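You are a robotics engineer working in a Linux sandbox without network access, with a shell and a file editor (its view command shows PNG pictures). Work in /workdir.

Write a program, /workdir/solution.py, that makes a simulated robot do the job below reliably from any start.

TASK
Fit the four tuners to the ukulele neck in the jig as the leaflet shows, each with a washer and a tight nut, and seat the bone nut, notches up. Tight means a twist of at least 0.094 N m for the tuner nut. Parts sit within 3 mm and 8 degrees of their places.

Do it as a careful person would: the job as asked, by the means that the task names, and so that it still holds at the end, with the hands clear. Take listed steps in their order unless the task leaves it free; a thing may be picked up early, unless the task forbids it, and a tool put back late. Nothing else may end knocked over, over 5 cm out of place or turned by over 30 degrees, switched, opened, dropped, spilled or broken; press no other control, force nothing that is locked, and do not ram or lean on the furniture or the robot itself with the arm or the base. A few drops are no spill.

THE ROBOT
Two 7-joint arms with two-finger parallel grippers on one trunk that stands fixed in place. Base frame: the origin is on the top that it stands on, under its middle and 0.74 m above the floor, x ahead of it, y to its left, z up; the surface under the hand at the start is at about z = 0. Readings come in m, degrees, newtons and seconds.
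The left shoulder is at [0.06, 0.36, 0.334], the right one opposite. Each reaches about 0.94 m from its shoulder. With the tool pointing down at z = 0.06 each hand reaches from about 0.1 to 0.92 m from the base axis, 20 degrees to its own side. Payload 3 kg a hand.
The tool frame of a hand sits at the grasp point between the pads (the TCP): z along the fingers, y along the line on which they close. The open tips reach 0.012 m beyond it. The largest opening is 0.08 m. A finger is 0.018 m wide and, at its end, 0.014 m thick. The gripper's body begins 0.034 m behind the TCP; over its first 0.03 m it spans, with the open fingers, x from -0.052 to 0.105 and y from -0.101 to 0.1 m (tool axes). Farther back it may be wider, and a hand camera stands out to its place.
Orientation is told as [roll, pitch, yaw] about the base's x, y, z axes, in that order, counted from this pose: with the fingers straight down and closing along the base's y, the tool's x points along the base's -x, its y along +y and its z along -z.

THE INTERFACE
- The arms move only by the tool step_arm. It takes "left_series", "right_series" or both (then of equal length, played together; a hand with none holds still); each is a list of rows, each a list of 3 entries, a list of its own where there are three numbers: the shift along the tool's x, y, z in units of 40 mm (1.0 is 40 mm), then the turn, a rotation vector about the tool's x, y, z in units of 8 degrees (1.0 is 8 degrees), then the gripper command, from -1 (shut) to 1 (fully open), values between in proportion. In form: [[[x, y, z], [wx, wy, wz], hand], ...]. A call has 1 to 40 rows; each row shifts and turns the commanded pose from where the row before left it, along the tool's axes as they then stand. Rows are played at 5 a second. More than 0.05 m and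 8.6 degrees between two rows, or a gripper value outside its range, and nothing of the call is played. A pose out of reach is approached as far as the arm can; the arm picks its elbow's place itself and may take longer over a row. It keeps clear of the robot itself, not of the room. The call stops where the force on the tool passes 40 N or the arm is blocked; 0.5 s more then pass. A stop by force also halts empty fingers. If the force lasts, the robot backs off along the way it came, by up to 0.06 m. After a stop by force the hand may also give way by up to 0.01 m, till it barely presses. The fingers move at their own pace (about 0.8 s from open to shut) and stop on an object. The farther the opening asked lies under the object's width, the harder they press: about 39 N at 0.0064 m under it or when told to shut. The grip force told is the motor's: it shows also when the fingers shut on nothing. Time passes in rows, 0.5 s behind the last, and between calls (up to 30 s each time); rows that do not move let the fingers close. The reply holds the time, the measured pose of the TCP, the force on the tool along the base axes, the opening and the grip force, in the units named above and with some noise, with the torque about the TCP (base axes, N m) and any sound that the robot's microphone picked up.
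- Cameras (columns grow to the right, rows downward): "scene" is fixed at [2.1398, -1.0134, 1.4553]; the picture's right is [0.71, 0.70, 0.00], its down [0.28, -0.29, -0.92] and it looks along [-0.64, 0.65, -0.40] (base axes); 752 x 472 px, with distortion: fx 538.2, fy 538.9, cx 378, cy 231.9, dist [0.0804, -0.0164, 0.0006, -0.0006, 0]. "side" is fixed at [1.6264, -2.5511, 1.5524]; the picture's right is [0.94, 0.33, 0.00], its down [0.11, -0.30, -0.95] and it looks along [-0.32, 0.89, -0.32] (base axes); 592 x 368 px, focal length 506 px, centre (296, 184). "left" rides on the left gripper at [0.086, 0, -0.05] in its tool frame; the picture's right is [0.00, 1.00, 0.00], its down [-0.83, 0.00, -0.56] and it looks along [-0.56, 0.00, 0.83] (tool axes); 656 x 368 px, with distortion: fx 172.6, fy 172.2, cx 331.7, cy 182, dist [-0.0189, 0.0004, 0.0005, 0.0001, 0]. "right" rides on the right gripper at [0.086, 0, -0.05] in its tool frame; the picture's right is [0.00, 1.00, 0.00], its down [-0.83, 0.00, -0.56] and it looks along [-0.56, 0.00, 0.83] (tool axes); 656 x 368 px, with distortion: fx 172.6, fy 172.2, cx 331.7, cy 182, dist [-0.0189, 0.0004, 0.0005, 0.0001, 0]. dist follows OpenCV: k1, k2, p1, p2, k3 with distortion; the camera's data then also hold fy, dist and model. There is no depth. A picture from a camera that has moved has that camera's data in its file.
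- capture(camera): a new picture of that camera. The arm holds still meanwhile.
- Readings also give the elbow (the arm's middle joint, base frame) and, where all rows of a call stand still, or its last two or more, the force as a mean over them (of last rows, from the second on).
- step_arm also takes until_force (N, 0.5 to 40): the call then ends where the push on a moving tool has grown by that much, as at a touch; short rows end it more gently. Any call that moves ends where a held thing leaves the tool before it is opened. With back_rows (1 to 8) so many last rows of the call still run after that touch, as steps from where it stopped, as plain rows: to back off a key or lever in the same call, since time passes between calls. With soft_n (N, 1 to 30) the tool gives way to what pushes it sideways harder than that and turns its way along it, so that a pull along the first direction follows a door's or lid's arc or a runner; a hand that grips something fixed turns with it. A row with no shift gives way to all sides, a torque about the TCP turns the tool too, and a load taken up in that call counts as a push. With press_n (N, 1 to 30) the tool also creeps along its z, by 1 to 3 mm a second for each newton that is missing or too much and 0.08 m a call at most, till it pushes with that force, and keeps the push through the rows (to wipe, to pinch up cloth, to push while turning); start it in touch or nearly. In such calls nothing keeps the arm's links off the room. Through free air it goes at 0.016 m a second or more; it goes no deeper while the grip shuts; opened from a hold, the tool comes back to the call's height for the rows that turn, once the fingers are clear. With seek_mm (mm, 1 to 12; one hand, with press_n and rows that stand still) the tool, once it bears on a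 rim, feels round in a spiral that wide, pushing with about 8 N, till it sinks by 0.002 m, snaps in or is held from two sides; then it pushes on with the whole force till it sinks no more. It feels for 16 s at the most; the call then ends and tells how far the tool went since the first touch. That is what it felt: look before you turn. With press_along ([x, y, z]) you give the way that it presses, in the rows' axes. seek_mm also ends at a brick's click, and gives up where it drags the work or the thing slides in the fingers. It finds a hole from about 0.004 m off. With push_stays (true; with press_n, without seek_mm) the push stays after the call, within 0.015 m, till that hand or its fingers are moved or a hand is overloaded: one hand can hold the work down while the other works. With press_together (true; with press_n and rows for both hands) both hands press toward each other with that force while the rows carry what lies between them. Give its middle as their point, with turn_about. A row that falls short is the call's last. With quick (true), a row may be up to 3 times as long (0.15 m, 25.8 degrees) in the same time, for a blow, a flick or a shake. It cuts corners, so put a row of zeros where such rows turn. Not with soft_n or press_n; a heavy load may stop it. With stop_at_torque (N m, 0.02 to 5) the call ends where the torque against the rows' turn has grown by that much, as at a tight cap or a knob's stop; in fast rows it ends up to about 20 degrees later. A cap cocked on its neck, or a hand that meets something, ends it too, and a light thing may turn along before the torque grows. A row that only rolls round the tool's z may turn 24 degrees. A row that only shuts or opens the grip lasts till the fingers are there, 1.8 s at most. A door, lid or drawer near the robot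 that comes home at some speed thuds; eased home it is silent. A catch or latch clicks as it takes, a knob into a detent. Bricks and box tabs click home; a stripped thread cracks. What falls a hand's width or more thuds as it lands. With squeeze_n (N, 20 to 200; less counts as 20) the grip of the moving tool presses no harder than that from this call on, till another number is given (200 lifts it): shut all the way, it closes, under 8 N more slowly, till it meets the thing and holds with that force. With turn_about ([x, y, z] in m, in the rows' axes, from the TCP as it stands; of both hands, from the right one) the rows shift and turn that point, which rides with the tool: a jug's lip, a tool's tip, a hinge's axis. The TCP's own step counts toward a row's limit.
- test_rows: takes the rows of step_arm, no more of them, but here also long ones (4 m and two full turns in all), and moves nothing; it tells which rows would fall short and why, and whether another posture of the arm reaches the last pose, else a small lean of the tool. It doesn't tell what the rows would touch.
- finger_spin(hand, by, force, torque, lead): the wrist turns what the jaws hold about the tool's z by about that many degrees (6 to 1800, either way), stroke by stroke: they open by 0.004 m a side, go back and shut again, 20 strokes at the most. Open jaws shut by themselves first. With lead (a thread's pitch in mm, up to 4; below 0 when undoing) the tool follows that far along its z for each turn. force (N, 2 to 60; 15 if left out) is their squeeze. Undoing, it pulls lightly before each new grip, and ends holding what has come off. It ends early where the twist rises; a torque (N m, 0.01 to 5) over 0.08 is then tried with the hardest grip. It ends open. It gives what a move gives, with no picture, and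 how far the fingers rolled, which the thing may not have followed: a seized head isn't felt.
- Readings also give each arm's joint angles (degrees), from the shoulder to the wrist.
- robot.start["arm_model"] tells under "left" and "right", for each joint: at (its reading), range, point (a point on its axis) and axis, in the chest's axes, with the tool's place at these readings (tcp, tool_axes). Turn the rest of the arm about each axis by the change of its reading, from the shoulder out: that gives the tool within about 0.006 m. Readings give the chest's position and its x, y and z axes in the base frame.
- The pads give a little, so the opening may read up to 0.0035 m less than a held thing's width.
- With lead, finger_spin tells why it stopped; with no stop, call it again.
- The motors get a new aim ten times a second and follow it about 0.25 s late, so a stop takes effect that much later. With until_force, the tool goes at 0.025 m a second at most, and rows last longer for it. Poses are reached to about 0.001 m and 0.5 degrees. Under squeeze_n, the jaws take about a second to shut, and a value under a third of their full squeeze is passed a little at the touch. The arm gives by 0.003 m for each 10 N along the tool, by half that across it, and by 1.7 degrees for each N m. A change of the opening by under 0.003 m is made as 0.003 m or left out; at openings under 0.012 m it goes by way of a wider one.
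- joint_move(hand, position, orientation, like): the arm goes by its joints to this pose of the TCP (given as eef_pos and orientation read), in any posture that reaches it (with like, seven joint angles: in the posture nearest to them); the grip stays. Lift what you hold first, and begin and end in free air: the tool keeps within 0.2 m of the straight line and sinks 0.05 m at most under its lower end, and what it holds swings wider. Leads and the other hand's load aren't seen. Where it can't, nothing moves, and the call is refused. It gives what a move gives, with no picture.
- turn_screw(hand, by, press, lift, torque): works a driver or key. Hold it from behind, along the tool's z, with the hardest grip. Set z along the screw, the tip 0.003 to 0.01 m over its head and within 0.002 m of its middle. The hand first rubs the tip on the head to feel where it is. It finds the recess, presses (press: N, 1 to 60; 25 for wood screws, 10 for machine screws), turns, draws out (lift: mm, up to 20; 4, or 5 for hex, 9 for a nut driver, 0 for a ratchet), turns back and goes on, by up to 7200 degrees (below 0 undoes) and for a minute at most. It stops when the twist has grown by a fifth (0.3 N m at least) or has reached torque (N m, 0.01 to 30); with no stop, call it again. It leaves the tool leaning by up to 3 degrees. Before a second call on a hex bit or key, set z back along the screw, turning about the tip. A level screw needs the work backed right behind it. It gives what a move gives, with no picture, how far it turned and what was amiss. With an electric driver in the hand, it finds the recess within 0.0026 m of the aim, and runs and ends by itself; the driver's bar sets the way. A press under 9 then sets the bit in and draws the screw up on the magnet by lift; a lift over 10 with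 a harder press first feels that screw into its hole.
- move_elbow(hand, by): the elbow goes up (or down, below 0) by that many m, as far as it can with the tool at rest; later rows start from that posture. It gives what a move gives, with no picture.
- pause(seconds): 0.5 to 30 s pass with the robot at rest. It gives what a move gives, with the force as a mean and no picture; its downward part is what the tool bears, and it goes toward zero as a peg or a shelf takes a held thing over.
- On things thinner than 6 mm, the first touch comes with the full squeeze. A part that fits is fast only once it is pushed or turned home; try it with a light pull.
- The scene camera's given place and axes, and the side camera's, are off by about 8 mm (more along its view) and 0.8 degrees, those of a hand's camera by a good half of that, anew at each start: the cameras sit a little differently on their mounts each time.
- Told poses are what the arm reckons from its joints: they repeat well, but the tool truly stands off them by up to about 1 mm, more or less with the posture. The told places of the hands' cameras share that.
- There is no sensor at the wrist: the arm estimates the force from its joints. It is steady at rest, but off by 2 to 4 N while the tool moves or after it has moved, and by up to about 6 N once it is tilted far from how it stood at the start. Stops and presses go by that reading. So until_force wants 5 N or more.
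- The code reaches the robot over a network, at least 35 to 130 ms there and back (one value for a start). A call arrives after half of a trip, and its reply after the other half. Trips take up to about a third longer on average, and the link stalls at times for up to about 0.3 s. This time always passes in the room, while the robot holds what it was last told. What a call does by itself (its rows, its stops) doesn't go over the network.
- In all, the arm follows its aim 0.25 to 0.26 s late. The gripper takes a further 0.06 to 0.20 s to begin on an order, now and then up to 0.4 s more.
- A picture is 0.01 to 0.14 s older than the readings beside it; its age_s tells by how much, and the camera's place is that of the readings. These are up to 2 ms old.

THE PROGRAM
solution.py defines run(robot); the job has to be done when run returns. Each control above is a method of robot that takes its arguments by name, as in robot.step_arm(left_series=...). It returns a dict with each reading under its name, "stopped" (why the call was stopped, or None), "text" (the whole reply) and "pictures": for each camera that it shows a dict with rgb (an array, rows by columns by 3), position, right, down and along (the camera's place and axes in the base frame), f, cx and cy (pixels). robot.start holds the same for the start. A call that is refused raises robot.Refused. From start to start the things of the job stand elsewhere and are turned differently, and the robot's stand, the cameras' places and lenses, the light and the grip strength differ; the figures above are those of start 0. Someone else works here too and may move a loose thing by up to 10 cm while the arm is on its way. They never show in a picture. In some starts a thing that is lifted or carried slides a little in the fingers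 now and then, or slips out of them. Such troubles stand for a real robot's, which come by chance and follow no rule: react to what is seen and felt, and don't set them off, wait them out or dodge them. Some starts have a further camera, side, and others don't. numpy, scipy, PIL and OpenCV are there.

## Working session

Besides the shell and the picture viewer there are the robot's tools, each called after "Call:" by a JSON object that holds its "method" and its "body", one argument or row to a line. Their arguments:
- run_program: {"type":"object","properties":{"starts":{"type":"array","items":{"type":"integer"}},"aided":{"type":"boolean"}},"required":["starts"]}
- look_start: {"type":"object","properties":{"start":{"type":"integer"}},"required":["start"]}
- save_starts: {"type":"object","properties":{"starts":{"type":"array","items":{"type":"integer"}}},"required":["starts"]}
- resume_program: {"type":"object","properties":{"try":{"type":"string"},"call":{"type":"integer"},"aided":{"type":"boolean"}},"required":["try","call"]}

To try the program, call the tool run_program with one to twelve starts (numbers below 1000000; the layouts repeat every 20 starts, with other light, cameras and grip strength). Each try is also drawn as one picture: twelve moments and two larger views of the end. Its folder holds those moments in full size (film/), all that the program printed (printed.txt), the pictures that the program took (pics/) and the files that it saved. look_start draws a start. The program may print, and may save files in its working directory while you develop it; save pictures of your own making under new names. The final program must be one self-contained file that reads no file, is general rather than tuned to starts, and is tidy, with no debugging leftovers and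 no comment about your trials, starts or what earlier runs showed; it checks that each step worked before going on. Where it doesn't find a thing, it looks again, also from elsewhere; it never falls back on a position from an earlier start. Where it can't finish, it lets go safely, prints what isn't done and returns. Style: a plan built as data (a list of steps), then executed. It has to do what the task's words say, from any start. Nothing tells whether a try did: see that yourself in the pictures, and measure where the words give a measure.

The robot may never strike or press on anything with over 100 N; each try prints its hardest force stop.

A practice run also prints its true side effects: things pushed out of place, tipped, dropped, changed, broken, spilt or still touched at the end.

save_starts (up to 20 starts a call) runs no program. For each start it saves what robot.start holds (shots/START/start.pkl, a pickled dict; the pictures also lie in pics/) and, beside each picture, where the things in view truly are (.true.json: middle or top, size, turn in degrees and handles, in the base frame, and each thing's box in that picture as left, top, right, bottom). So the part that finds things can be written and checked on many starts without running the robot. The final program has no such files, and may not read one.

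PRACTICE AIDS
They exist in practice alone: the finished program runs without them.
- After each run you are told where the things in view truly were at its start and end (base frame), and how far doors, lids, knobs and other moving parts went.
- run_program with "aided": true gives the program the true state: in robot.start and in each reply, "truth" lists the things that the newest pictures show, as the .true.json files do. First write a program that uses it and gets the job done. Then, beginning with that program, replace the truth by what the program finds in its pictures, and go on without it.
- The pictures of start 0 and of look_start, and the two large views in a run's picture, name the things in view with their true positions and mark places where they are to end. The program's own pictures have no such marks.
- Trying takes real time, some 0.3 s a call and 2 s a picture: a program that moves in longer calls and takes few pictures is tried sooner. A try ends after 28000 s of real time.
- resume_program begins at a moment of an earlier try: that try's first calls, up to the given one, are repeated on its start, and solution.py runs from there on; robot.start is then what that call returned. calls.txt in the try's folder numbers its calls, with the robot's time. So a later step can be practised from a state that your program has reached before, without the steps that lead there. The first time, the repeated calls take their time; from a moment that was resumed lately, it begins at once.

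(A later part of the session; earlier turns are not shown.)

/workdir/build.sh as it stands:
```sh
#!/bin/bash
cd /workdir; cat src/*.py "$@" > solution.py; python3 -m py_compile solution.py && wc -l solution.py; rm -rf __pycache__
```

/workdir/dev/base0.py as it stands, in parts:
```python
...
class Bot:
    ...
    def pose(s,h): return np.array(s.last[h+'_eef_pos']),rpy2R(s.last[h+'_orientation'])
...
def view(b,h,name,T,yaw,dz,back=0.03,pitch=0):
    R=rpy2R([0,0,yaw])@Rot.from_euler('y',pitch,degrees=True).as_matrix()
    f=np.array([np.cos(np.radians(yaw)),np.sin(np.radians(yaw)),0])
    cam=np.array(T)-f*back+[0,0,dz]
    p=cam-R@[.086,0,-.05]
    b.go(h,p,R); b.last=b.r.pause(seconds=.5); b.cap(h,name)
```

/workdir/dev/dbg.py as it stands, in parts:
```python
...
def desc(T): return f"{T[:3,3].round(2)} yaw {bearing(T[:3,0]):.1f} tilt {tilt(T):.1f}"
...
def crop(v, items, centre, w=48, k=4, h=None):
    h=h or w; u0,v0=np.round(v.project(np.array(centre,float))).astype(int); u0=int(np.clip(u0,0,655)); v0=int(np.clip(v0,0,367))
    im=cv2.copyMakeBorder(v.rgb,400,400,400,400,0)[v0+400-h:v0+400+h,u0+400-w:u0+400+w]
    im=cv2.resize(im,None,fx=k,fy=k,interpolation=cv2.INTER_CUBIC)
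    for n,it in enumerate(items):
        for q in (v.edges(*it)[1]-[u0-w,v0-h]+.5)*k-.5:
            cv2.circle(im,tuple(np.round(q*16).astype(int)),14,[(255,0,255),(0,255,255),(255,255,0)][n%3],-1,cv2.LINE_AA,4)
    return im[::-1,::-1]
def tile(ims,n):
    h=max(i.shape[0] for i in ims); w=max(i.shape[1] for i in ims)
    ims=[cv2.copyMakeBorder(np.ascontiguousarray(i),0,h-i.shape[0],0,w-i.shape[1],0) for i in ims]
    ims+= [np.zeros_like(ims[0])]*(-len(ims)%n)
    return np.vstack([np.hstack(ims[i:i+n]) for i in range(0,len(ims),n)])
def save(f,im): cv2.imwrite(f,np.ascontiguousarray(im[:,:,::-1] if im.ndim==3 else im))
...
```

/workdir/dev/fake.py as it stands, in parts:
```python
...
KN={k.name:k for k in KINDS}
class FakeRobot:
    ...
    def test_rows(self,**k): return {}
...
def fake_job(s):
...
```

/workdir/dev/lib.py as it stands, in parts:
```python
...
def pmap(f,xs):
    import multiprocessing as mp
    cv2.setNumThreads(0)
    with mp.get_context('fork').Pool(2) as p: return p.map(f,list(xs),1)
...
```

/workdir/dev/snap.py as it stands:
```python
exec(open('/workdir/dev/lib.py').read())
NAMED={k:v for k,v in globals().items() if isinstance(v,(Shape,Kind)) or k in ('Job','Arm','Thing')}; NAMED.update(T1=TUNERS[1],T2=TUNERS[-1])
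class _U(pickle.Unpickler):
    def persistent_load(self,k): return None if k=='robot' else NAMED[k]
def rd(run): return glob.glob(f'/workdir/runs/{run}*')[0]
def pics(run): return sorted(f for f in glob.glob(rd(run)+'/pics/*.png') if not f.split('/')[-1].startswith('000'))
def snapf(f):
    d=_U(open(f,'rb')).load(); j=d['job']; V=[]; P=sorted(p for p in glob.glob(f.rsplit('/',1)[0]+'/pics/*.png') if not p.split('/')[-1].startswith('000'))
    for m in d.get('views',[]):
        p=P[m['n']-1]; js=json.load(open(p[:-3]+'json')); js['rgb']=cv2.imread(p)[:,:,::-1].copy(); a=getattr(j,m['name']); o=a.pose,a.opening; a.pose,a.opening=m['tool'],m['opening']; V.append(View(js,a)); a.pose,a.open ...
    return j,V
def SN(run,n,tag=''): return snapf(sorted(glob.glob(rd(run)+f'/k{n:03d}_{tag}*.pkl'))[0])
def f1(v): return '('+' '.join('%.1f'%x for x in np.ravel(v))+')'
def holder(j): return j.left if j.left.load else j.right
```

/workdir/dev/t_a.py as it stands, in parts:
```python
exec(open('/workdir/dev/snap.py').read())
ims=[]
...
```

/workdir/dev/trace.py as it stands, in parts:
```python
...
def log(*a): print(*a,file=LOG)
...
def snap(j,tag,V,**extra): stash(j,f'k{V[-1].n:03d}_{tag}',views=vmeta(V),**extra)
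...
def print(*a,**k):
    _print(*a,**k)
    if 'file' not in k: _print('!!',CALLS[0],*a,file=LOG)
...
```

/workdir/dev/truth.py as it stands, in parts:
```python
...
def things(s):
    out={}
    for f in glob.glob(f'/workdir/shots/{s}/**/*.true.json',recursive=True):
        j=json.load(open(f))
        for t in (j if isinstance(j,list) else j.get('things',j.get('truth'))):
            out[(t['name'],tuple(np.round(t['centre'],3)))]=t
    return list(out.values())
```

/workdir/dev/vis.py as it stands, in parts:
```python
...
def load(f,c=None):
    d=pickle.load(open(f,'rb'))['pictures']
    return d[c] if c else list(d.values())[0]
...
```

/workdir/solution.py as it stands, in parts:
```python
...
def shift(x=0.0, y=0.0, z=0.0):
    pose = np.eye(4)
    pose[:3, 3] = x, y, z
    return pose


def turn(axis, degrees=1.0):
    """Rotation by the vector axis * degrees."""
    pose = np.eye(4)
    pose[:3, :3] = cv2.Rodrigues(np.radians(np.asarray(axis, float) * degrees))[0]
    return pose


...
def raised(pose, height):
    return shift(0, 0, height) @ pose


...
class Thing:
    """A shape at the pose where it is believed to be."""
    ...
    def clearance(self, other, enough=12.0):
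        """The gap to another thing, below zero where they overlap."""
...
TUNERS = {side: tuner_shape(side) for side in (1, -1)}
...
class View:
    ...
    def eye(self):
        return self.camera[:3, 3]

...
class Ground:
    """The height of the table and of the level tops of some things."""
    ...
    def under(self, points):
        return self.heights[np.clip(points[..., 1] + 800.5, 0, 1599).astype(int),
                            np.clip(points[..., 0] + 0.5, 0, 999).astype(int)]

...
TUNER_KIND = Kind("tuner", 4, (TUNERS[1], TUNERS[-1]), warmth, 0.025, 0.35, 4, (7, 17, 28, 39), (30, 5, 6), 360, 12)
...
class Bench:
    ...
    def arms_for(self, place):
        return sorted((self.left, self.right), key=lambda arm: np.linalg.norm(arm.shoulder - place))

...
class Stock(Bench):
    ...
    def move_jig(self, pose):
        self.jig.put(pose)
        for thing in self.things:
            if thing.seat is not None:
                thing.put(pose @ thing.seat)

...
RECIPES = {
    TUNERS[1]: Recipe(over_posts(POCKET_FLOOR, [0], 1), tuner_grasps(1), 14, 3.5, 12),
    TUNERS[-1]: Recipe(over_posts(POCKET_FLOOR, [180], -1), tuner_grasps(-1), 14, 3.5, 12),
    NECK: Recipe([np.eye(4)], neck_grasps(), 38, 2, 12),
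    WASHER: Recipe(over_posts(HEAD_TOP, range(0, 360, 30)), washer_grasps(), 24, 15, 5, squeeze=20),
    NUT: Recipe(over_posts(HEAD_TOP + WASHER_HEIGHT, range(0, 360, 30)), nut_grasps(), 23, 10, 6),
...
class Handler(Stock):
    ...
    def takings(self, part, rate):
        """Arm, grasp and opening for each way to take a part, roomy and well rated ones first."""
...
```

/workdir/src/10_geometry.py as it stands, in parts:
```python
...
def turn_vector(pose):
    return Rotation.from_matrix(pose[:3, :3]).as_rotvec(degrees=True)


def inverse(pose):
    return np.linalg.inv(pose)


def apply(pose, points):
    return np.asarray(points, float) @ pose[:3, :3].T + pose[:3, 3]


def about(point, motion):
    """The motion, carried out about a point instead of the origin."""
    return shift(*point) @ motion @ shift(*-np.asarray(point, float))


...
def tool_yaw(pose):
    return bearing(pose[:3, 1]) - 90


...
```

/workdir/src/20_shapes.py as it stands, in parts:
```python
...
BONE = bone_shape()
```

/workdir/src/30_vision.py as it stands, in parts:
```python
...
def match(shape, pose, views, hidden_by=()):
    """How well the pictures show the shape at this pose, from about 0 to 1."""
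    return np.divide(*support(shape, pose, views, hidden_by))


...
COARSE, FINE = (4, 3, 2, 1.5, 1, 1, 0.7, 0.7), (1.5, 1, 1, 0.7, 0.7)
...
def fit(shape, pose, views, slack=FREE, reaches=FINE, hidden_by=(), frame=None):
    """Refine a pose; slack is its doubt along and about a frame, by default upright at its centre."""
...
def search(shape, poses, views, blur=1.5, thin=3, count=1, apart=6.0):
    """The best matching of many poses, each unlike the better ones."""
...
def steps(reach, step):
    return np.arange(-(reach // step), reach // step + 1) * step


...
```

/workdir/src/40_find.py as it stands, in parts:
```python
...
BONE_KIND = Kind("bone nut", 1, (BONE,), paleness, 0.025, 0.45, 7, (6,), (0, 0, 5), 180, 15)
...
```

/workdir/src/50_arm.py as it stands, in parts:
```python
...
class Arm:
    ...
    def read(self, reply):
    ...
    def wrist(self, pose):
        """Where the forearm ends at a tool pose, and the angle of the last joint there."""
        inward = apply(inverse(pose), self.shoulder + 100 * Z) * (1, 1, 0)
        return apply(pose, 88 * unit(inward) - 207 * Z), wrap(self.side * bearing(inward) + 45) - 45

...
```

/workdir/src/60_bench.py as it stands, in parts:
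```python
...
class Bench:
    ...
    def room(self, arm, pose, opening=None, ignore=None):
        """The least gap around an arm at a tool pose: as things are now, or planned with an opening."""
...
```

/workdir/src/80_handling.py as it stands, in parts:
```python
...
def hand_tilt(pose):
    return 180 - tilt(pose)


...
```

```bash
cd /workdir && ls runs/035_start0/pics | head -5; ls runs/035_start0/pics | tail -3; python3 - <<'E'
s=open('dev/snap.py').read()
s=s.replace("def pics(run): return sorted(f for f in glob.glob(rd(run)+'/pics/*.png') if not f.split('/')[-1].startswith('000'))","def picsin(d): return sorted((f for f in glob.glob(d+'/pics/*.png') if not f.split('/')[-1].startswith('000')),key=lambda f:int(f.split('/')[-1].split('_')[0]))\ndef pics(run): return picsin(rd(run))")
s=s.replace("P=sorted(p for p in glob.glob(f.rsplit('/',1)[0]+'/pics/*.png') if not p.split('/')[-1].startswith('000'))","P=picsin(f.rsplit('/',1)[0])")
s=s.replace("def rd(run): return glob.glob(f'/workdir/runs/{run}*')[0]","def rd(run): return sorted(glob.glob(f'/workdir/runs/{run}*'),key=len)[0]")
open('dev/snap.py','w').write(s)
E
cat > /tmp/a.py <<'E'
exec(open('/workdir/dev/snap.py').read())
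ims=[]
for run,n in (('035_start0',48),('035_start0',64),('035_start10',72)):
    j,V=SN(run,n,'hold'); a=holder(j)
    for v in (V[0],V[-1]): ims.append(crop(v,[(a.load.shape,v.tool@a.hold)],apply(v.tool@a.hold,(0,0,10)),48,5,48))
save('v/a.png',tile(ims,3))
E
python3 /tmp/a.py
```

```text
000_left.json
000_left.png
000_right.json
000_right.png
000_scene.json
994_left.png
997_left.json
997_left.png
```

View /workdir/v/a.png

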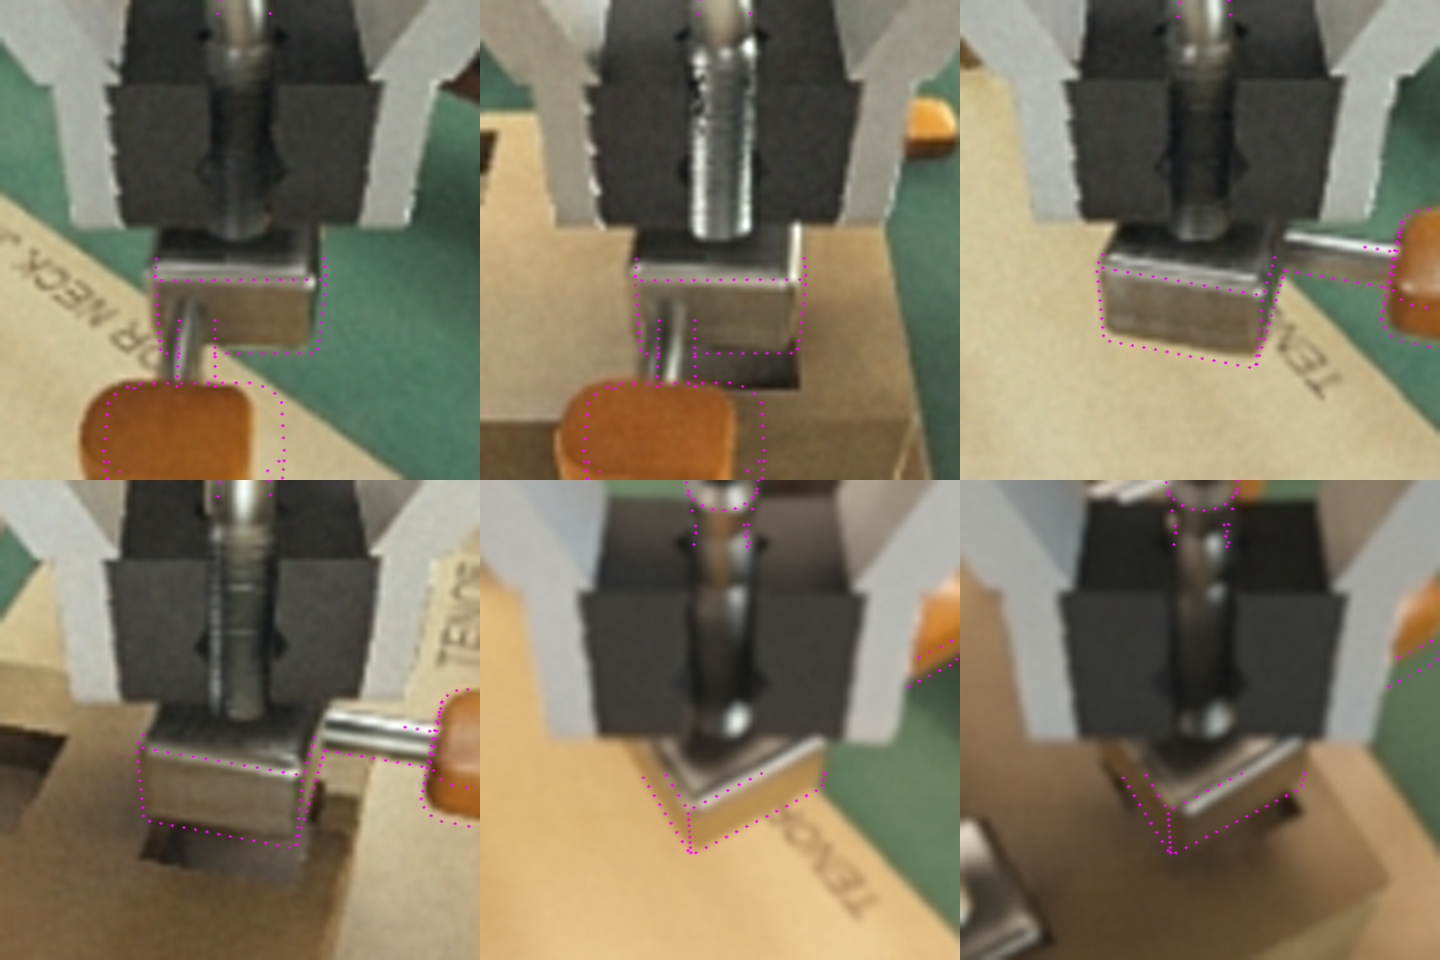

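```bash
cd /workdir && ls runs/035_start6 | grep -v '^k\|^step'; for s in 0 1 2 3 6 8 10 12 15 17; do echo "-- $s"; grep -h -A1 'left the tool' runs/035_start$s/log.txt | grep STOP | cut -c1-40 | tr '\n' ';'; echo; grep -h '^!!' runs/035_start$s/log.txt | sed 's/^!! [0-9]* //; s/.*: //' | sort | uniq -c | tr '\n' ';' | tr -s ' '; echo; done; grep -h '  jig ' runs/035_start*/log.txt | awk '{gsub(/[()]/,""); d=sqrt($3*$3+$4*$4); h[int(d*5)]++} END{for(k in h) print k/5,h[k]}' | sort -n | tr '\n' ';'
```

```text
calls.txt
film
film.png
log.txt
pics
printed.txt
solution.py
-- 0
   STOP 123 step_arm stopped in row 18 (;   STOP 373 step_arm stopped in row 12 (;   STOP 541 step_arm stopped in row 18 (;   STOP 627 step_arm stopped in row 5 (l;
 1 The tuners, washers, nuts and the bone nut are fitted.; 1 the jaws met something on their way down; 2 the left arm was stopped on its way; 1 the left camera's pictures do not agree on the jig; 1 the nut does not get tight on its washer; 1 the part does not go into its place; 2 the right arm was stopped on its way;
-- 1
   STOP 669 step_arm stopped in row 17 (;
 1 screw on and tighten nut 4; seat the bone nut; 1 the left arm was stopped on its way; 1 the part does not go into its place; 5 there is no room to take hold of the part;
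-- 2

 1 lower the neck over the posts; put on washer 1; put on washer 2; put on washer 3; put on washer 4; screw on and tighten nut 1; screw on and tighten nut 2; screw on and tighten nut 3; screw on and tighten nut 4; seat the bone nut; 3 the jig and the neck were not both found; 3 the part has moved;
-- 3

 1 screw on and tighten nut 4; seat the bone nut; 1 the jaws did not close on the part; 1 the jaws met something on their way down; 2 the part has moved; 3 there is no room to take hold of the part;
-- 6

 1 The tuners, washers, nuts and the bone nut are fitted.; 4 the jaws met something on their way down; 1 the part has moved;
-- 8

 8 no free way for the right arm; 1 screw on and tighten nut 4; seat the bone nut; 2 the nut does not get tight on its washer; 1 the right arm was stopped on its way; 1 there is no room to take hold of the part;
-- 10
   STOP 732 step_arm stopped in row 20 (;
 1 The tuners, washers, nuts and the bone nut are fitted.; 1 the jaws met something on their way down; 1 the left arm was stopped on its way; 1 the left camera's pictures do not agree on the jig; 1 the part does not go into its place;
-- 12

 1 lower the neck over the posts; put on washer 1; put on washer 2; put on washer 3; put on washer 4; screw on and tighten nut 1; screw on and tighten nut 2; screw on and tighten nut 3; screw on and tighten nut 4; seat the bone nut; 3 the jig and the neck were not both found; 3 the part has moved;
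-- 15

 1 The tuners, washers, nuts and the bone nut are fitted.; 3 the nut does not get tight on its washer; 2 the nut on the post cannot be reached;
-- 17

 1 seat the bone nut; 5 the bone nut could not be set up for fitting; 1 the jaws met something on their way down; 1 the nut does not get tight on its washer; 1 the part has moved; 1 the right arm was stopped on its way; 4 the washer is not seen in its place;
0 47;0.2 47;0.4 18;0.6 8;0.8 5;1 4;1.2 2;1.4 1;1.6 1;2 1;
```

```bash
cd /workdir && for s in 0 1 2 3 6 8 10 12 15 17; do grep -H -B4 'jaws met something' runs/035_start$s/log.txt | grep -v noticed | sed 's/runs.035_start//; s/.log.txt//' | grep 'look\|!!' | cut -c1-110; done | head -30; grep -m1 -B12 'no free way' runs/035_start8/log.txt | cut -c1-130
```

```text
0-!! 876 screw on and tighten nut 3: the nut does not get tight on its washer
0-  look 216 nut (97.9 422.3 0.0) y61 t0 s0.77 true+0.3 moved 0.4
0:!! 893 screw on and tighten nut 3: the jaws met something on their way down
3-  look 130 nut (194.7 296.7 10.0) y28 t0 s0.79 true+0.3 moved 0.4
3-  look 130 nut (190.6 259.9 10.0) y41 t0 s0.73 true+0.4 moved 0.3
3:!! 491 screw on and tighten nut 1: the jaws met something on their way down
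6-  look 26 tuner (107.9 -265.3 10.0) y162 t0 s0.63 true+1.2 moved 0.4
6:!! 90 put in tuner 1: the jaws met something on their way down
6-  look 30 tuner- (-35.8 -354.3 10.0) y148 t0 s0.62 true+0.9 moved 0.2
6:!! 107 put in tuner 1: the jaws met something on their way down
6-  look 91 washer (-47.1 303.9 18.0) y-1 t0 s0.72 true+0.7 moved 0.9
6-  look 91 washer (-0.8 257.9 18.0) y-18 t0 s0.63 true+0.5 moved 0.6
6-  look 91 washer (-47.1 303.9 18.0) y101 t0 s0.72 true+0.7 moved 0.9
6:!! 354 put on washer 1: the jaws met something on their way down
6-  look 158 nut (220.1 392.0 0.0) y33 t0 s0.69 true+0.7 moved 1.7
6:!! 626 screw on and tighten nut 3: the jaws met something on their way down
10-  look 180 nut (66.3 420.4 0.0) y16 t0 s0.68 true+0.6 moved 0.9
10:!! 841 screw on and tighten nut 4: the jaws met something on their way down
17-  look 208 bone nut (222.9 364.4 2.5) y-146 t90 s0.63 true+0.5 moved 1.7
17:!! 868 seat the bone nut: the jaws met something on their way down
  look 167 nut (15.3 -167.3 72.0) y59 t0 s0.78 true+0.9 moved 7.3
   STOP 841 step_arm out of reach
!! 841 screw on and tighten nut 4: the right arm was stopped on its way
  look 170 nut (15.7 -168.1 72.0) y59 t0 s0.76 true+1.4 moved 0.9
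  hover 171 m0.80 w64 (-0.2 0.3 0.0)
  take right nut True tilt 10 yaw -241 open+14 cost 23 w12.0 miss (0.3 0.0 0.2)
  set aside nut (93.9 -287.8 10.6) y60 t0 s0.76 true+156.5
  look 174 nut (93.9 -287.4 10.0) y59 t0 s0.82 true+1.1 moved 0.7
  take right nut False tilt 0 yaw -1 open+14 cost 0 w22.0 miss 
  hover 175 m0.76 w77 (0.1 0.3 0.0)
  take right nut True tilt 0 yaw -241 open+14 cost 0 w12.4 miss (-0.2 0.0 -0.2)
  jig 177 (-0.2 -0.4) m0.62
!! 983 screw on and tighten nut 4: no free way for the right arm
```

```bash
cd /workdir && grep -n -A14 'jig 177' runs/035_start8/log.txt | cut -c1-120 | head -24; cat > /tmp/a.py <<'E'
exec(open('/workdir/dev/fake.py').read())
exec(open('/workdir/dev/snap.py').read().split('\n',1)[1])
j,V=SN('035_start8',177,'jig'); a=j.right
print(desc(a.aim),tool_yaw(a.aim),hand_tilt(a.aim),a.wrist(a.aim),np.linalg.norm(a.wrist(a.aim)[0]-a.shoulder),j.room(a,a.aim),desc(j.left.pose))
print(desc(j.jig.pose))
E
python3 /tmp/a.py; sed -n '975,990p' runs/035_start8/calls.txt | cut -c1-160; sed -n '836,843p' runs/035_start8/calls.txt | cut -c1-160
```

```text
191:  jig 177 (-0.2 -0.4) m0.62
192-!! 983 screw on and tighten nut 4: no free way for the right arm
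193-   STOP 985 step_arm out of reach
194-  set aside nut (69.9 -287.0 11.1) y120 t0 s0.82 true+158.6
195-  look 179 nut (70.3 -286.5 9.9) y-1 t7 s0.79 true+0.4 moved 1.3
196-  take right nut False tilt 27 yaw 59 open+14 cost 28 w22.4 miss 
197-  take right nut False tilt 3 yaw 59 open+9 cost 23 w22.4 miss 
198-  take right nut False tilt 27 yaw -121 open+14 cost 28 w22.4 miss 
199-  take right nut False tilt 37 yaw -121 open+14 cost 33 w22.4 miss 
200-  take right nut False tilt 27 yaw 59 open+9 cost 28 w22.4 miss 
201-  take right nut False tilt 47 yaw -121 open+14 cost 38 w22.4 miss 
202-  take right nut False tilt 27 yaw -121 open+9 cost 28 w22.4 miss 
203-  take right nut False tilt 3 yaw 59 open+5 cost 23 w22.4 miss 
204-  take right nut False tilt 37 yaw -121 open+9 cost 33 w22.4 miss 
205-  take right nut False tilt 17 yaw 59 open+5 cost 23 w22.4 miss 
[ 340.45 -247.53  121.9 ] yaw -29.9 tilt 180.0 -209.9363262890269 0.02248247516479296 (array([ 258.77, -280.3 ,  328.89]), np.float64(-128.25155407830496)) 214.17812107257043 12.0 [479.  520.1 258.8] yaw 134.9 tilt 179.5
[375.25 -40.63   0.  ] yaw 0.2 tilt 0.0
975 2297.0 s test_rows
976 2297.1 s test_rows
977 2297.2 s test_rows
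978 2297.3 s test_rows
979 2297.4 s test_rows
980 2297.4 s test_rows
981 2297.5 s test_rows
982 2297.6 s test_rows
983 2297.7 s test_rows
984 2299.2 s pause
985 2301.2 s step_arm
986 2301.4 s test_rows
987 2301.5 s test_rows
988 2301.6 s test_rows
989 2301.7 s test_rows
990 2301.8 s test_rows
836 2229.2 s test_rows
837 2229.3 s test_rows
838 2229.4 s test_rows
839 2231.2 s test_rows
840 2231.3 s test_rows
841 2232.3 s step_arm
842 2233.9 s pause
843 2237.0 s step_arm
```

```bash
cd /workdir && cat > dev/deadzone.py <<'E'
exec(open('/workdir/dev/fake.py').read())
import sys
kind=KN[sys.argv[1]]
XS=(-100,-72,-50,-30,0,30,50,70,90,110,130); YS=(-250,-222,-190,-150,-110,-60,40,130,195,225)
def one(xy):
    j=fake_job(0); j.things=j.things[:4]; j.neck.seat=np.eye(4)
    for sh in TUNERS.values():
        for s in RECIPES[sh].seats: t=Thing(sh,s,TUNER_KIND); t.seat=s; j.things.append(t)
    j.move_jig(j.jig.pose)
    p=j.jig.pose@shift(*xy)@turn(Z,17); G=Ground([j.mat,j.jig]+[j.neck]*(xy[0]==0))
    p=raised(p,G.under(p[:3,3])); part=Thing(kind.shapes[0],p,kind)
    if min(part.clearance(t) for t in j.things)<-1: return ' #'
    j.things.append(part); r=next(j.takings(part,lambda a,g:g.cost if a is j.arms_for(part.centre)[0] else None),None)
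    return ' X' if r is None else '%2d'%(hand_tilt(p@r[1].pose)//10)
R=pmap(one,[(x,y) for y in YS for x in XS])
print('    ',*['%4d'%x for x in XS])
for i,y in enumerate(YS): print('%4d'%y,*['  '+r for r in R[i*len(XS):(i+1)*len(XS)]])
E
(export OMP_NUM_THREADS=1; python3 dev/deadzone.py nut > /tmp/dz_nut.txt 2>&1; python3 dev/deadzone.py washer > /tmp/dz_washer.txt 2>&1) > /dev/null 2>&1 &
cp solution.py /tmp/solution_trace035.py
cat > /tmp/x.py <<'E'

def run(robot):
    r=robot.pause(seconds=0.5)
    for k in ('right_eef_pos','right_orientation','right_joint angles','right_elbow'): print(k,np.round(r[k],3))
    for d in ((0,0,-1),(1,0,0),(-1,0,0),(0,1,0),(0,-1,0)):
        t=robot.test_rows(right_series=[[list(d),[0,0,0],0]]); print(d,t['text'][:330])
    for d in (-3,3):
        t=robot.test_rows(right_series=[[[0,0,0],[0,0,d],0]]); print(d,t['text'][:330])
E
./build.sh /tmp/x.py
```

```text
1753 solution.py
```

Call:
{"method": "resume_program", "body": {
  "try": "035_start8",
  "call": 984
}}

```text
start 8: the program ran to its end; ended at 2301 s after 8 calls; force stops 0; side effects: uk nut2 is still touched; picture: runs/036_start8/film.png
truly, at the start (base frame, m): ukulele tuner middle [0.243, -0.321, 0.012], turned -129.0 degrees; ukulele tuner middle [0.404, -0.294, 0.032], turned 75.0 degrees; ukulele tuner middle [0.51, -0.319, 0.032], turned -32.0 degrees; ukulele tuner middle [0.402, -0.426, 0.022], turned -51.0 degrees; ukulele neck middle [0.54, -0.038, 0.038], turned 90.0 degrees; tuner nut middle [0.447, 0.249, 0.013], turned -174.0 degrees; tuner nut middle [0.517, 0.272, 0.013], turned 179.0 degrees; tuner nut middle [0.583, 0.319, 0.013], turned 40.0 degrees; ukulele board middle [0.445, -0.04, 0.024], turned 90.0 degrees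; maple neck jig middle [0.375, -0.04, 0.033], turned 90.0 degrees
truly, at the end (base frame, m): ukulele tuner middle [0.243, -0.321, 0.012], turned -129.0 degrees; ukulele tuner middle [0.407, -0.165, 0.069], turned 89.0 degrees; ukulele tuner middle [0.343, -0.165, 0.069], turned 88.0 degrees; ukulele tuner middle [0.343, -0.211, 0.069], turned 88.0 degrees; ukulele neck middle [0.375, -0.038, 0.05], turned 90.0 degrees; brass tuner washer middle [0.394, -0.167, 0.073], turned 82.0 degrees; brass tuner washer middle [0.357, -0.213, 0.073], turned 42.0 degrees; brass tuner washer middle [0.357, -0.167, 0.073], turned 8.0 degrees; brass tuner washer middle [0.443, -0.211, 0.011], turned -156.0 degrees; tuner nut middle [0.394, -0.167, 0.077], turned 152.0 degrees; tuner nut middle [0.356, -0.167, 0.077], turned 60.0 degrees; tuner nut middle [0.34, -0.246, 0.113], turned 0.0 degrees; tuner nut middle [0.356, -0.213, 0.077], turned -66.0 degrees; maple neck jig middle [0.375, -0.04, 0.033], turned 90.0 degrees; ukulele board middle [0.445, -0.04, 0.024], turned 90.0 degrees; ukulele leaflet middle [0.169, -0.053, 0.133], turned 89.0 degrees
truly, parts that move: brown carton left bottom flap turns from 90 (shut) to 0 (open) degrees: -1.1 at the start, -1.1 to -1.1 on the way, -1.1 at the end; brown carton right bottom flap turns from 90 (shut) to 0 (open) degrees: 1 at the start, 1 to 1 on the way, 1 at the end
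right_eef_pos [ 0.34  -0.247  0.122]
right_orientation [-1.0e-01 -1.0e-01  1.5e+02]
right_joint angles [-15.7  13.2  42.9 142.7 161.3 -28.7  73. ]
right_elbow [ 0.201 -0.341  0.628]
(0, 0, -1) right hand would fall short: row 1 (row 1: joint 5, 6 at its end (1 is at the shoulder); short by 0.01 m and 0.0 degrees; another posture of the arm reaches the last pose)
(1, 0, 0) every row is in reach
(-1, 0, 0) every row is in reach
(0, 1, 0) every row is in reach
(0, -1, 0) every row is in reach
-3 every row is in reach
3 every row is in reach
```

```bash
cd /workdir && cp /tmp/solution_trace035.py solution.py; cat /tmp/dz_nut.txt /tmp/dz_washer.txt
```

```text
     -100  -72  -50  -30    0   30   50   70   90  110  130
-250    X    1    1    1    1    1    0    0    0    0    0
-222    X    X    X    X    X    X    X    2    0    0    0
-190    X    X    X    #    0    #    X    X    0    1    0
-150    X    X    X    #    0    #    X    X    0    0    0
-110    X    X    X    #    0    #    X    X    0    0    0
 -60    X    X    X    X    0    X    1    X    0    0    0
  40    X    X    X    X    0    X    5    X    0    0    0
 130    X    X    X    X    0    X    X    X    0    0    0
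 195    X    X    X    X    0    X    3    X    0    0    0
 225    X    X    X    X    X    X    X    0    0    0    0
     -100  -72  -50  -30    0   30   50   70   90  110  130
-250    X    X    X    X    X    X    X    0    0    0    0
-222    X    X    X    X    X    X    X    X    0    0    0
-190    X    X    X    X    0    X    X    X    0    0    0
-150    X    X    X    X    0    X    X    X    X    0    X
-110    X    X    X    X    0    X    X    X    0    0    0
 -60    X    X    X    X    0    X    X    X    0    0    0
  40    X    X    X    X    0    X    X    X    0    0    0
 130    X    X    X    X    0    X    X    X    0    0    0
 195    X    X    X    X    0    X    X    X    0    0    0
 225    X    X    X    X    X    X    X    0    0    0    0
```

```bash
cd /workdir && grep -h -m3 'spin' runs/035_start6/log.txt; cat > /tmp/a.py <<'E'
exec(open('/workdir/dev/snap.py').read())
import copy,re
def measure(shape,hold,view):
    down=-view.tool[2,:3]; v=copy.copy(view); v.tool=np.eye(4)
    frame=np.eye(4); frame[:3,:3]=np.c_[np.cross(Y,hold[:3,2]),Y,hold[:3,2]]; frame[:3,3]=hold[:3,3]-hold[:3,2]*(hold[:3,3]@hold[:3,2]-4*hold[2,2])
    spins=steps(15,2.5) if shape is not BONE else [0]
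    poses=np.array([shift(*slide*down)@about(frame[:3,3],turn(Y,p))@hold@turn(Z,s) for slide in range(-1,9) for p in steps(9,3) for s in spins])
    c=search(shape,poses,[v],1.0,1,3,2)
    slack=(0.4,0.4,1.5,0.5,2,4 if shape is not BONE else 0.5)
    F=[fit(shape,p,[v],slack,FINE,frame=p@inverse(hold)@frame) for p in [hold]+c]
    M=[match(shape,p,[v]) for p in F]
    return match(shape,hold,[v]),F,M
def one(f):
    j,V=snapf(f); a=holder(j)
    if not a.load or a.load.kind not in (TUNER_KIND,BONE_KIND): return None
    n=int(f.split('/k')[-1][:3]); L=open(f.rsplit('/',1)[0]+'/log.txt').read().split('\n'); i=[k for k,l in enumerate(L) if l.startswith(f'  hold {n} ')][0]
    taps=0
    while L[i+1+taps].startswith('   tap'): taps+=1
    out=f"{f.split('_start')[1][:7]:8s}{a.load.kind.name[0]} taps {taps:2d} z{L[i+taps].split()[3][:-1]:>4s} tz{L[i].split()[-1][:-1]:>4s}"
    for v in (V[0],V[-1]):
        m0,F,M=measure(a.load.shape,a.hold,v); k=int(np.argmax(np.array(M)+[0.06,0,0,0][:len(M)])); d=inverse(a.hold)@F[k]
        out+=f" | {m0:.2f}>{M[k]:.2f} {k and 1} {f1((F[k]-a.hold)[:3,3]):16s} r{f1(turn_vector(F[k]@inverse(a.hold))[1:]):11s}"
    return out
for r in pmap(one,sorted(glob.glob('/workdir/runs/035_*/k*_hold.pkl'))):
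    if r: print(r)
E
OMP_NUM_THREADS=1 python3 /tmp/a.py
```

```text
   spin 720.0 (394.4 -66.7 91.0) 
   spin 720.0 (394.7 -66.4 88.9) 
   spin 720.0 (394.4 -66.1 86.6) 
0/k048_ t taps 14 z 8.4 tz-1.0 | 0.25>0.54 1 (-3.8 0.0 0.9)   r(-8.8 6.0)  | 0.23>0.44 0 (1.2 0.6 0.8)    r(3.5 3.9)  
0/k064_ t taps  1 z-0.2 tz-0.5 | 0.45>0.50 0 (1.4 -0.2 -0.2)  r(2.3 -3.7)  | 0.47>0.51 0 (-0.7 -0.2 -0.3) r(-1.1 1.3) 
0/k075_ t taps  1 z-0.1 tz 0.0 | 0.49>0.57 0 (-0.8 -0.1 -0.3) r(-0.7 -1.8) | 0.45>0.48 0 (0.7 0.5 -0.1)   r(0.9 1.2)  
0/k086_ t taps  1 z-0.1 tz-0.5 | 0.42>0.52 0 (-1.3 0.2 -1.2)  r(-3.4 0.2)  | 0.40>0.48 0 (1.3 0.1 0.2)    r(2.1 -0.1) 
0/k106_ t taps  1 z-0.3 tz-0.6 | 0.43>0.48 1 (-1.3 0.4 -0.7)  r(-2.6 -2.9) | 0.38>0.48 1 (-0.5 0.4 -0.7)  r(-1.9 0.7) 
0/k240_ b taps  1 z 1.3 tz 0.5 | 0.58>0.57 0 (0.1 -0.0 -0.2)  r(0.1 0.1)   | 0.66>0.70 0 (0.2 0.2 0.1)    r(0.3 0.1)  
1/k031_ t taps  1 z-0.1 tz-0.2 | 0.50>0.68 1 (0.4 -0.0 -1.7)  r(2.3 0.9)   | 0.52>0.66 1 (0.0 0.1 -1.6)   r(1.4 1.8)  
1/k042_ t taps  1 z-0.4 tz-0.8 | 0.40>0.42 0 (-0.7 -0.3 0.0)  r(-1.1 -0.7) | 0.46>0.47 0 (-1.1 0.1 0.1)   r(-2.4 0.3) 
1/k053_ t taps 14 z 6.3 tz 6.2 | 0.52>0.53 0 (-0.3 0.3 -0.1)  r(-0.6 -1.0) | 0.14>0.53 1 (0.2 0.5 5.1)    r(1.2 -0.5) 
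1/k061_ t taps  1 z 2.2 tz 1.9 | 0.22>0.44 1 (1.2 -0.3 1.5)   r(2.8 0.3)   | 0.28>0.44 0 (1.6 0.1 0.6)    r(4.0 1.2)  
1/k072_ t taps  1 z-0.1 tz-0.3 | 0.53>0.58 0 (0.1 0.3 -0.3)   r(-0.0 -2.3) | 0.51>0.52 0 (0.6 0.4 -0.3)   r(1.1 -0.5) 
10/k039 t taps  1 z-0.1 tz-0.2 | 0.47>0.51 0 (0.0 -0.1 -0.0)  r(0.2 0.4)   | 0.43>0.45 0 (-0.5 -0.2 -0.1) r(-0.8 1.4) 
10/k050 t taps  1 z-0.3 tz-0.5 | 0.44>0.50 0 (-0.2 -0.4 -0.4) r(0.7 -0.9)  | 0.35>0.41 0 (-0.3 -0.5 -0.5) r(0.2 1.4)  
10/k061 t taps  5 z 0.0 tz-0.6 | 0.36>0.39 0 (-0.5 -0.1 0.4)  r(-1.2 3.0)  | 0.37>0.42 0 (-1.0 0.0 0.7)   r(-2.0 0.5) 
10/k072 t taps 14 z 7.3 tz-0.2 | 0.39>0.41 0 (-0.5 0.1 -0.3)  r(-1.2 -0.1) | 0.39>0.38 0 (0.1 0.2 0.3)    r(0.5 -1.2) 
10/k080 t taps  1 z-0.1 tz-0.9 | 0.44>0.47 0 (-0.8 0.0 -0.5)  r(-1.9 -1.3) | 0.33>0.39 0 (-0.4 -0.1 -0.4) r(-1.4 2.6) 
10/k197 b taps  2 z 0.0 tz-0.5 | 0.50>0.60 0 (0.5 0.3 -0.4)   r(2.2 0.2)   | 0.54>0.61 0 (-0.1 -0.1 -1.0) r(-0.1 -0.1)
12/k031 t taps  4 z-0.1 tz-0.2 | 0.40>0.47 0 (-2.0 -0.0 -0.5) r(-4.0 0.2)  | 0.32>0.40 0 (-0.6 -0.1 -0.9) r(-1.4 1.0) 
12/k042 t taps  1 z-0.2 tz-0.2 | 0.31>0.57 0 (-1.1 0.1 -1.0)  r(-1.5 0.4)  | 0.29>0.48 0 (-0.8 0.3 -1.1)  r(-1.5 0.2) 
12/k053 t taps  1 z-0.1 tz 0.1 | 0.41>0.46 0 (-0.9 -0.1 -0.7) r(-1.4 2.2)  | 0.31>0.43 0 (-0.8 -0.6 -0.6) r(-1.2 -1.6)
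12/k064 t taps  1 z-0.4 tz-0.3 | 0.48>0.48 0 (0.1 -0.4 -0.2)  r(0.0 -0.7)  | 0.36>0.39 0 (-0.3 -0.1 -0.1) r(-0.8 0.9) 
15/k031 t taps  1 z-1.4 tz-2.1 | 0.28>0.35 0 (-1.6 0.1 -0.9)  r(-3.1 -1.8) | 0.28>0.46 1 (-2.1 -0.3 -2.1) r(-4.7 -0.9)
15/k042 t taps  4 z 0.2 tz-0.7 | 0.51>0.54 0 (-1.6 0.4 -0.6)  r(-3.1 -1.5) | 0.49>0.53 0 (-0.7 0.5 -0.7)  r(-1.6 -0.0)
15/k053 t taps  1 z-0.2 tz-0.7 | 0.54>0.54 0 (-0.5 -0.4 -0.3) r(-1.1 2.7)  | 0.42>0.42 0 (0.2 -0.1 0.0)   r(0.7 0.8)  
15/k064 t taps  1 z-0.3 tz 0.1 | 0.47>0.46 0 (-0.8 0.3 -0.5)  r(-2.0 -0.6) | 0.40>0.35 0 (-1.2 -0.0 -0.7) r(-2.4 0.8) 
15/k194 b taps  1 z 1.1 tz-0.4 | 0.60>0.60 0 (-0.3 -0.2 -0.3) r(-1.4 -0.1) | 0.64>0.66 0 (-0.0 -0.2 -0.1) r(-0.0 -0.1)
17/k038 t taps  2 z-0.6 tz-0.5 | 0.36>0.39 0 (-1.2 0.2 -0.5)  r(-2.4 1.7)  | 0.35>0.45 0 (-1.2 0.5 -0.5)  r(-2.4 2.1) 
17/k049 t taps  1 z-0.4 tz 0.1 | 0.48>0.48 0 (-1.2 -0.0 -0.4) r(-1.9 -1.7) | 0.37>0.36 0 (-0.8 -0.2 -0.4) r(-1.2 -1.6)
17/k063 t taps  1 z 0.1 tz-0.8 | 0.43>0.46 0 (-1.0 0.2 -0.6)  r(-1.9 -2.3) | 0.49>0.52 0 (-0.7 0.2 -0.3)  r(-1.0 -1.3)
17/k078 t taps  1 z-0.4 tz-0.8 | 0.48>0.52 0 (0.7 -0.2 0.1)   r(1.9 -2.5)  | 0.46>0.47 0 (0.4 -0.2 -0.3)  r(1.6 -1.0) 
2/k031_ t taps  1 z-0.1 tz-0.2 | 0.38>0.38 0 (-1.2 -0.5 0.5)  r(-2.2 0.3)  | 0.37>0.43 0 (-1.7 -0.1 0.5)  r(-3.4 1.6) 
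2/k050_ t taps  1 z 0.1 tz-0.0 | 0.49>0.52 0 (0.0 -0.3 0.3)   r(0.1 0.8)   | 0.45>0.45 0 (0.0 0.1 -0.3)   r(-0.5 -0.1)
2/k061_ t taps  1 z 0.1 tz 0.3 | 0.43>0.45 0 (-0.3 -0.2 -0.3) r(-1.3 -1.1) | 0.50>0.52 0 (-0.0 -0.0 -0.1) r(-0.6 -0.5)
2/k076_ t taps  1 z-0.1 tz-0.4 | 0.39>0.42 0 (1.4 -0.5 0.5)   r(4.2 0.5)   | 0.33>0.39 0 (-0.6 -0.2 -0.9) r(-1.4 0.0) 
3/k031_ t taps  2 z-0.4 tz 0.0 | 0.48>0.57 0 (-0.7 -0.2 -0.6) r(-2.0 1.2)  | 0.39>0.51 0 (-0.7 -0.3 -0.4) r(-1.4 1.1) 
3/k042_ t taps  1 z-0.0 tz-0.1 | 0.54>0.55 0 (0.1 -0.2 0.1)   r(0.3 1.1)   | 0.51>0.52 0 (-0.3 -0.3 -0.1) r(-0.4 2.4) 
3/k053_ t taps  1 z-0.4 tz-0.3 | 0.56>0.57 0 (-0.0 -0.1 -0.2) r(0.2 1.5)   | 0.49>0.52 0 (0.7 -0.3 -0.2)  r(1.7 2.1)  
3/k064_ t taps  1 z 0.1 tz 0.2 | 0.52>0.51 0 (-0.5 -0.4 0.0)  r(-0.6 0.4)  | 0.46>0.48 0 (-0.3 -0.3 -0.1) r(-0.5 1.3) 
6/k039_ t taps  3 z-0.2 tz-0.4 | 0.29>0.47 0 (-0.8 -0.0 -0.8) r(-1.9 -1.5) | 0.33>0.45 0 (-0.8 0.0 -0.7)  r(-2.0 -0.8)
6/k050_ t taps  4 z-0.2 tz-0.9 | 0.46>0.53 0 (-0.8 -0.3 -0.7) r(-1.8 1.0)  | 0.45>0.49 0 (-0.7 -0.3 -0.8) r(-1.7 0.8) 
6/k061_ t taps  2 z-0.4 tz-0.8 | 0.47>0.46 0 (-0.7 -0.3 -0.7) r(-2.0 0.2)  | 0.49>0.50 0 (0.4 -0.0 -0.1)  r(0.8 0.3)  
6/k072_ t taps  1 z 0.1 tz-0.0 | 0.52>0.56 0 (-0.8 0.2 -0.3)  r(-1.2 -0.6) | 0.55>0.59 0 (-0.1 0.2 -0.3)  r(-0.3 0.8) 
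6/k190_ b taps  1 z 1.9 tz-0.5 | 0.25>0.32 1 (1.8 0.1 -1.2)   r(7.5 0.1)   | 0.57>0.59 0 (0.0 -0.2 -0.5)  r(0.1 -0.1) 
8/k031_ t taps  1 z-0.4 tz-0.4 | 0.50>0.60 0 (-1.6 -0.1 -0.6) r(-3.2 1.4)  | 0.47>0.58 1 (-0.9 -0.1 -0.9) r(-2.3 1.0) 
8/k042_ t taps  4 z 0.0 tz-0.1 | 0.45>0.50 0 (-0.3 -0.7 0.0)  r(-0.3 0.6)  | 0.45>0.45 0 (-0.1 -0.4 0.2)  r(-0.1 0.8) 
8/k056_ t taps  1 z 0.1 tz-0.2 | 0.48>0.53 0 (-0.9 -0.4 -0.4) r(-1.8 -0.4) | 0.41>0.45 0 (-0.2 -0.4 -0.1) r(-0.0 -1.1)
```

```bash
cd /workdir && python3 - <<'E'
s=open('/tmp/a.py').read()
a=s.index("def measure"); b=s.index("def one")
s=s[:a]+'''def measure(shape,hold,view):
    pose=view.tool@hold
    spins=steps(15,2.5) if shape is not BONE else [0]
    poses=np.array([raised(pose,-slide)@turn(Z,s) for slide in np.arange(-1,9,.7) for s in spins])
    c=search(shape,poses,[view],1.0,1,3,2)
    slack=(0.1,0.1,1.5,0,0,4 if shape is not BONE else 0)
    F=[fit(shape,p,[view],slack,FINE,frame=p) for p in c]
    M=[match(shape,p,[view]) for p in F]
    return match(shape,pose,[view]),[inverse(pose)@f for f in F],M
'''+s[b:]
s=s.replace("k=int(np.argmax(np.array(M)+[0.06,0,0,0][:len(M)])); d=inverse(a.hold)@F[k]","k=int(np.argmax(M))")
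s=s.replace('''{k and 1} {f1((F[k]-a.hold)[:3,3]):16s} r{f1(turn_vector(F[k]@inverse(a.hold))[1:]):11s}"''','''{F[k][2,3]:4.1f} {turn_vector(F[k])[2]:4.1f}"; big|=M[k]>m0+.07''')
s=s.replace("    for v in (V[0]","    big=taps>2\n    for v in (V[0]").replace("    return out","    return big and out")
open('/tmp/a.py','w').write(s)
E
OMP_NUM_THREADS=1 python3 /tmp/a.py
```

```text
0/k048_ t taps 14 z 8.4 tz-1.0 | 0.25>0.45 -0.5 -4.8 | 0.23>0.45  0.1 -5.6
0/k064_ t taps  1 z-0.2 tz-0.5 | 0.45>0.52  0.5  0.7 | 0.47>0.52  0.8 -1.3
0/k086_ t taps  1 z-0.1 tz-0.5 | 0.42>0.52  0.5 -2.9 | 0.40>0.45  0.3 -1.1
1/k031_ t taps  1 z-0.1 tz-0.2 | 0.50>0.62  1.4 -2.1 | 0.52>0.63  1.4 -2.4
1/k053_ t taps 14 z 6.3 tz 6.2 | 0.52>0.53 -0.0 -1.2 | 0.14>0.49 -5.8 -1.6
1/k061_ t taps  1 z 2.2 tz 1.9 | 0.22>0.39 -1.8  0.4 | 0.28>0.50 -2.0 -0.3
10/k050 t taps  1 z-0.3 tz-0.5 | 0.44>0.45  1.0  0.5 | 0.35>0.42  1.0 -0.4
10/k061 t taps  5 z 0.0 tz-0.6 | 0.36>0.36  0.2  5.2 | 0.37>0.41 -0.5  0.6
10/k072 t taps 14 z 7.3 tz-0.2 | 0.39>0.39 -0.2 -3.5 | 0.39>0.39 -0.1  1.3
10/k197 b taps  2 z 0.0 tz-0.5 | 0.50>0.58  1.3  0.0 | 0.54>0.62  1.0  0.0
12/k031 t taps  4 z-0.1 tz-0.2 | 0.40>0.50  0.9 -0.2 | 0.32>0.36  0.8 -0.7
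12/k042 t taps  1 z-0.2 tz-0.2 | 0.31>0.51  1.0  1.0 | 0.29>0.43  1.0 -2.0
12/k053 t taps  1 z-0.1 tz 0.1 | 0.41>0.45  1.0 -2.4 | 0.31>0.39  0.6 -1.3
15/k031 t taps  1 z-1.4 tz-2.1 | 0.28>0.43  1.8  0.4 | 0.28>0.40  2.0  5.2
15/k042 t taps  4 z 0.2 tz-0.7 | 0.51>0.51  0.1 -1.2 | 0.49>0.51  0.5  1.5
3/k031_ t taps  2 z-0.4 tz 0.0 | 0.48>0.52  0.3 -2.7 | 0.39>0.48  0.3 -2.4
6/k039_ t taps  3 z-0.2 tz-0.4 | 0.29>0.44  0.5  4.5 | 0.33>0.40  0.4  0.3
6/k050_ t taps  4 z-0.2 tz-0.9 | 0.46>0.52  0.5  0.0 | 0.45>0.47  0.4 -0.2
8/k042_ t taps  4 z 0.0 tz-0.1 | 0.45>0.48  0.3 -0.5 | 0.45>0.45 -0.2 -0.8
```

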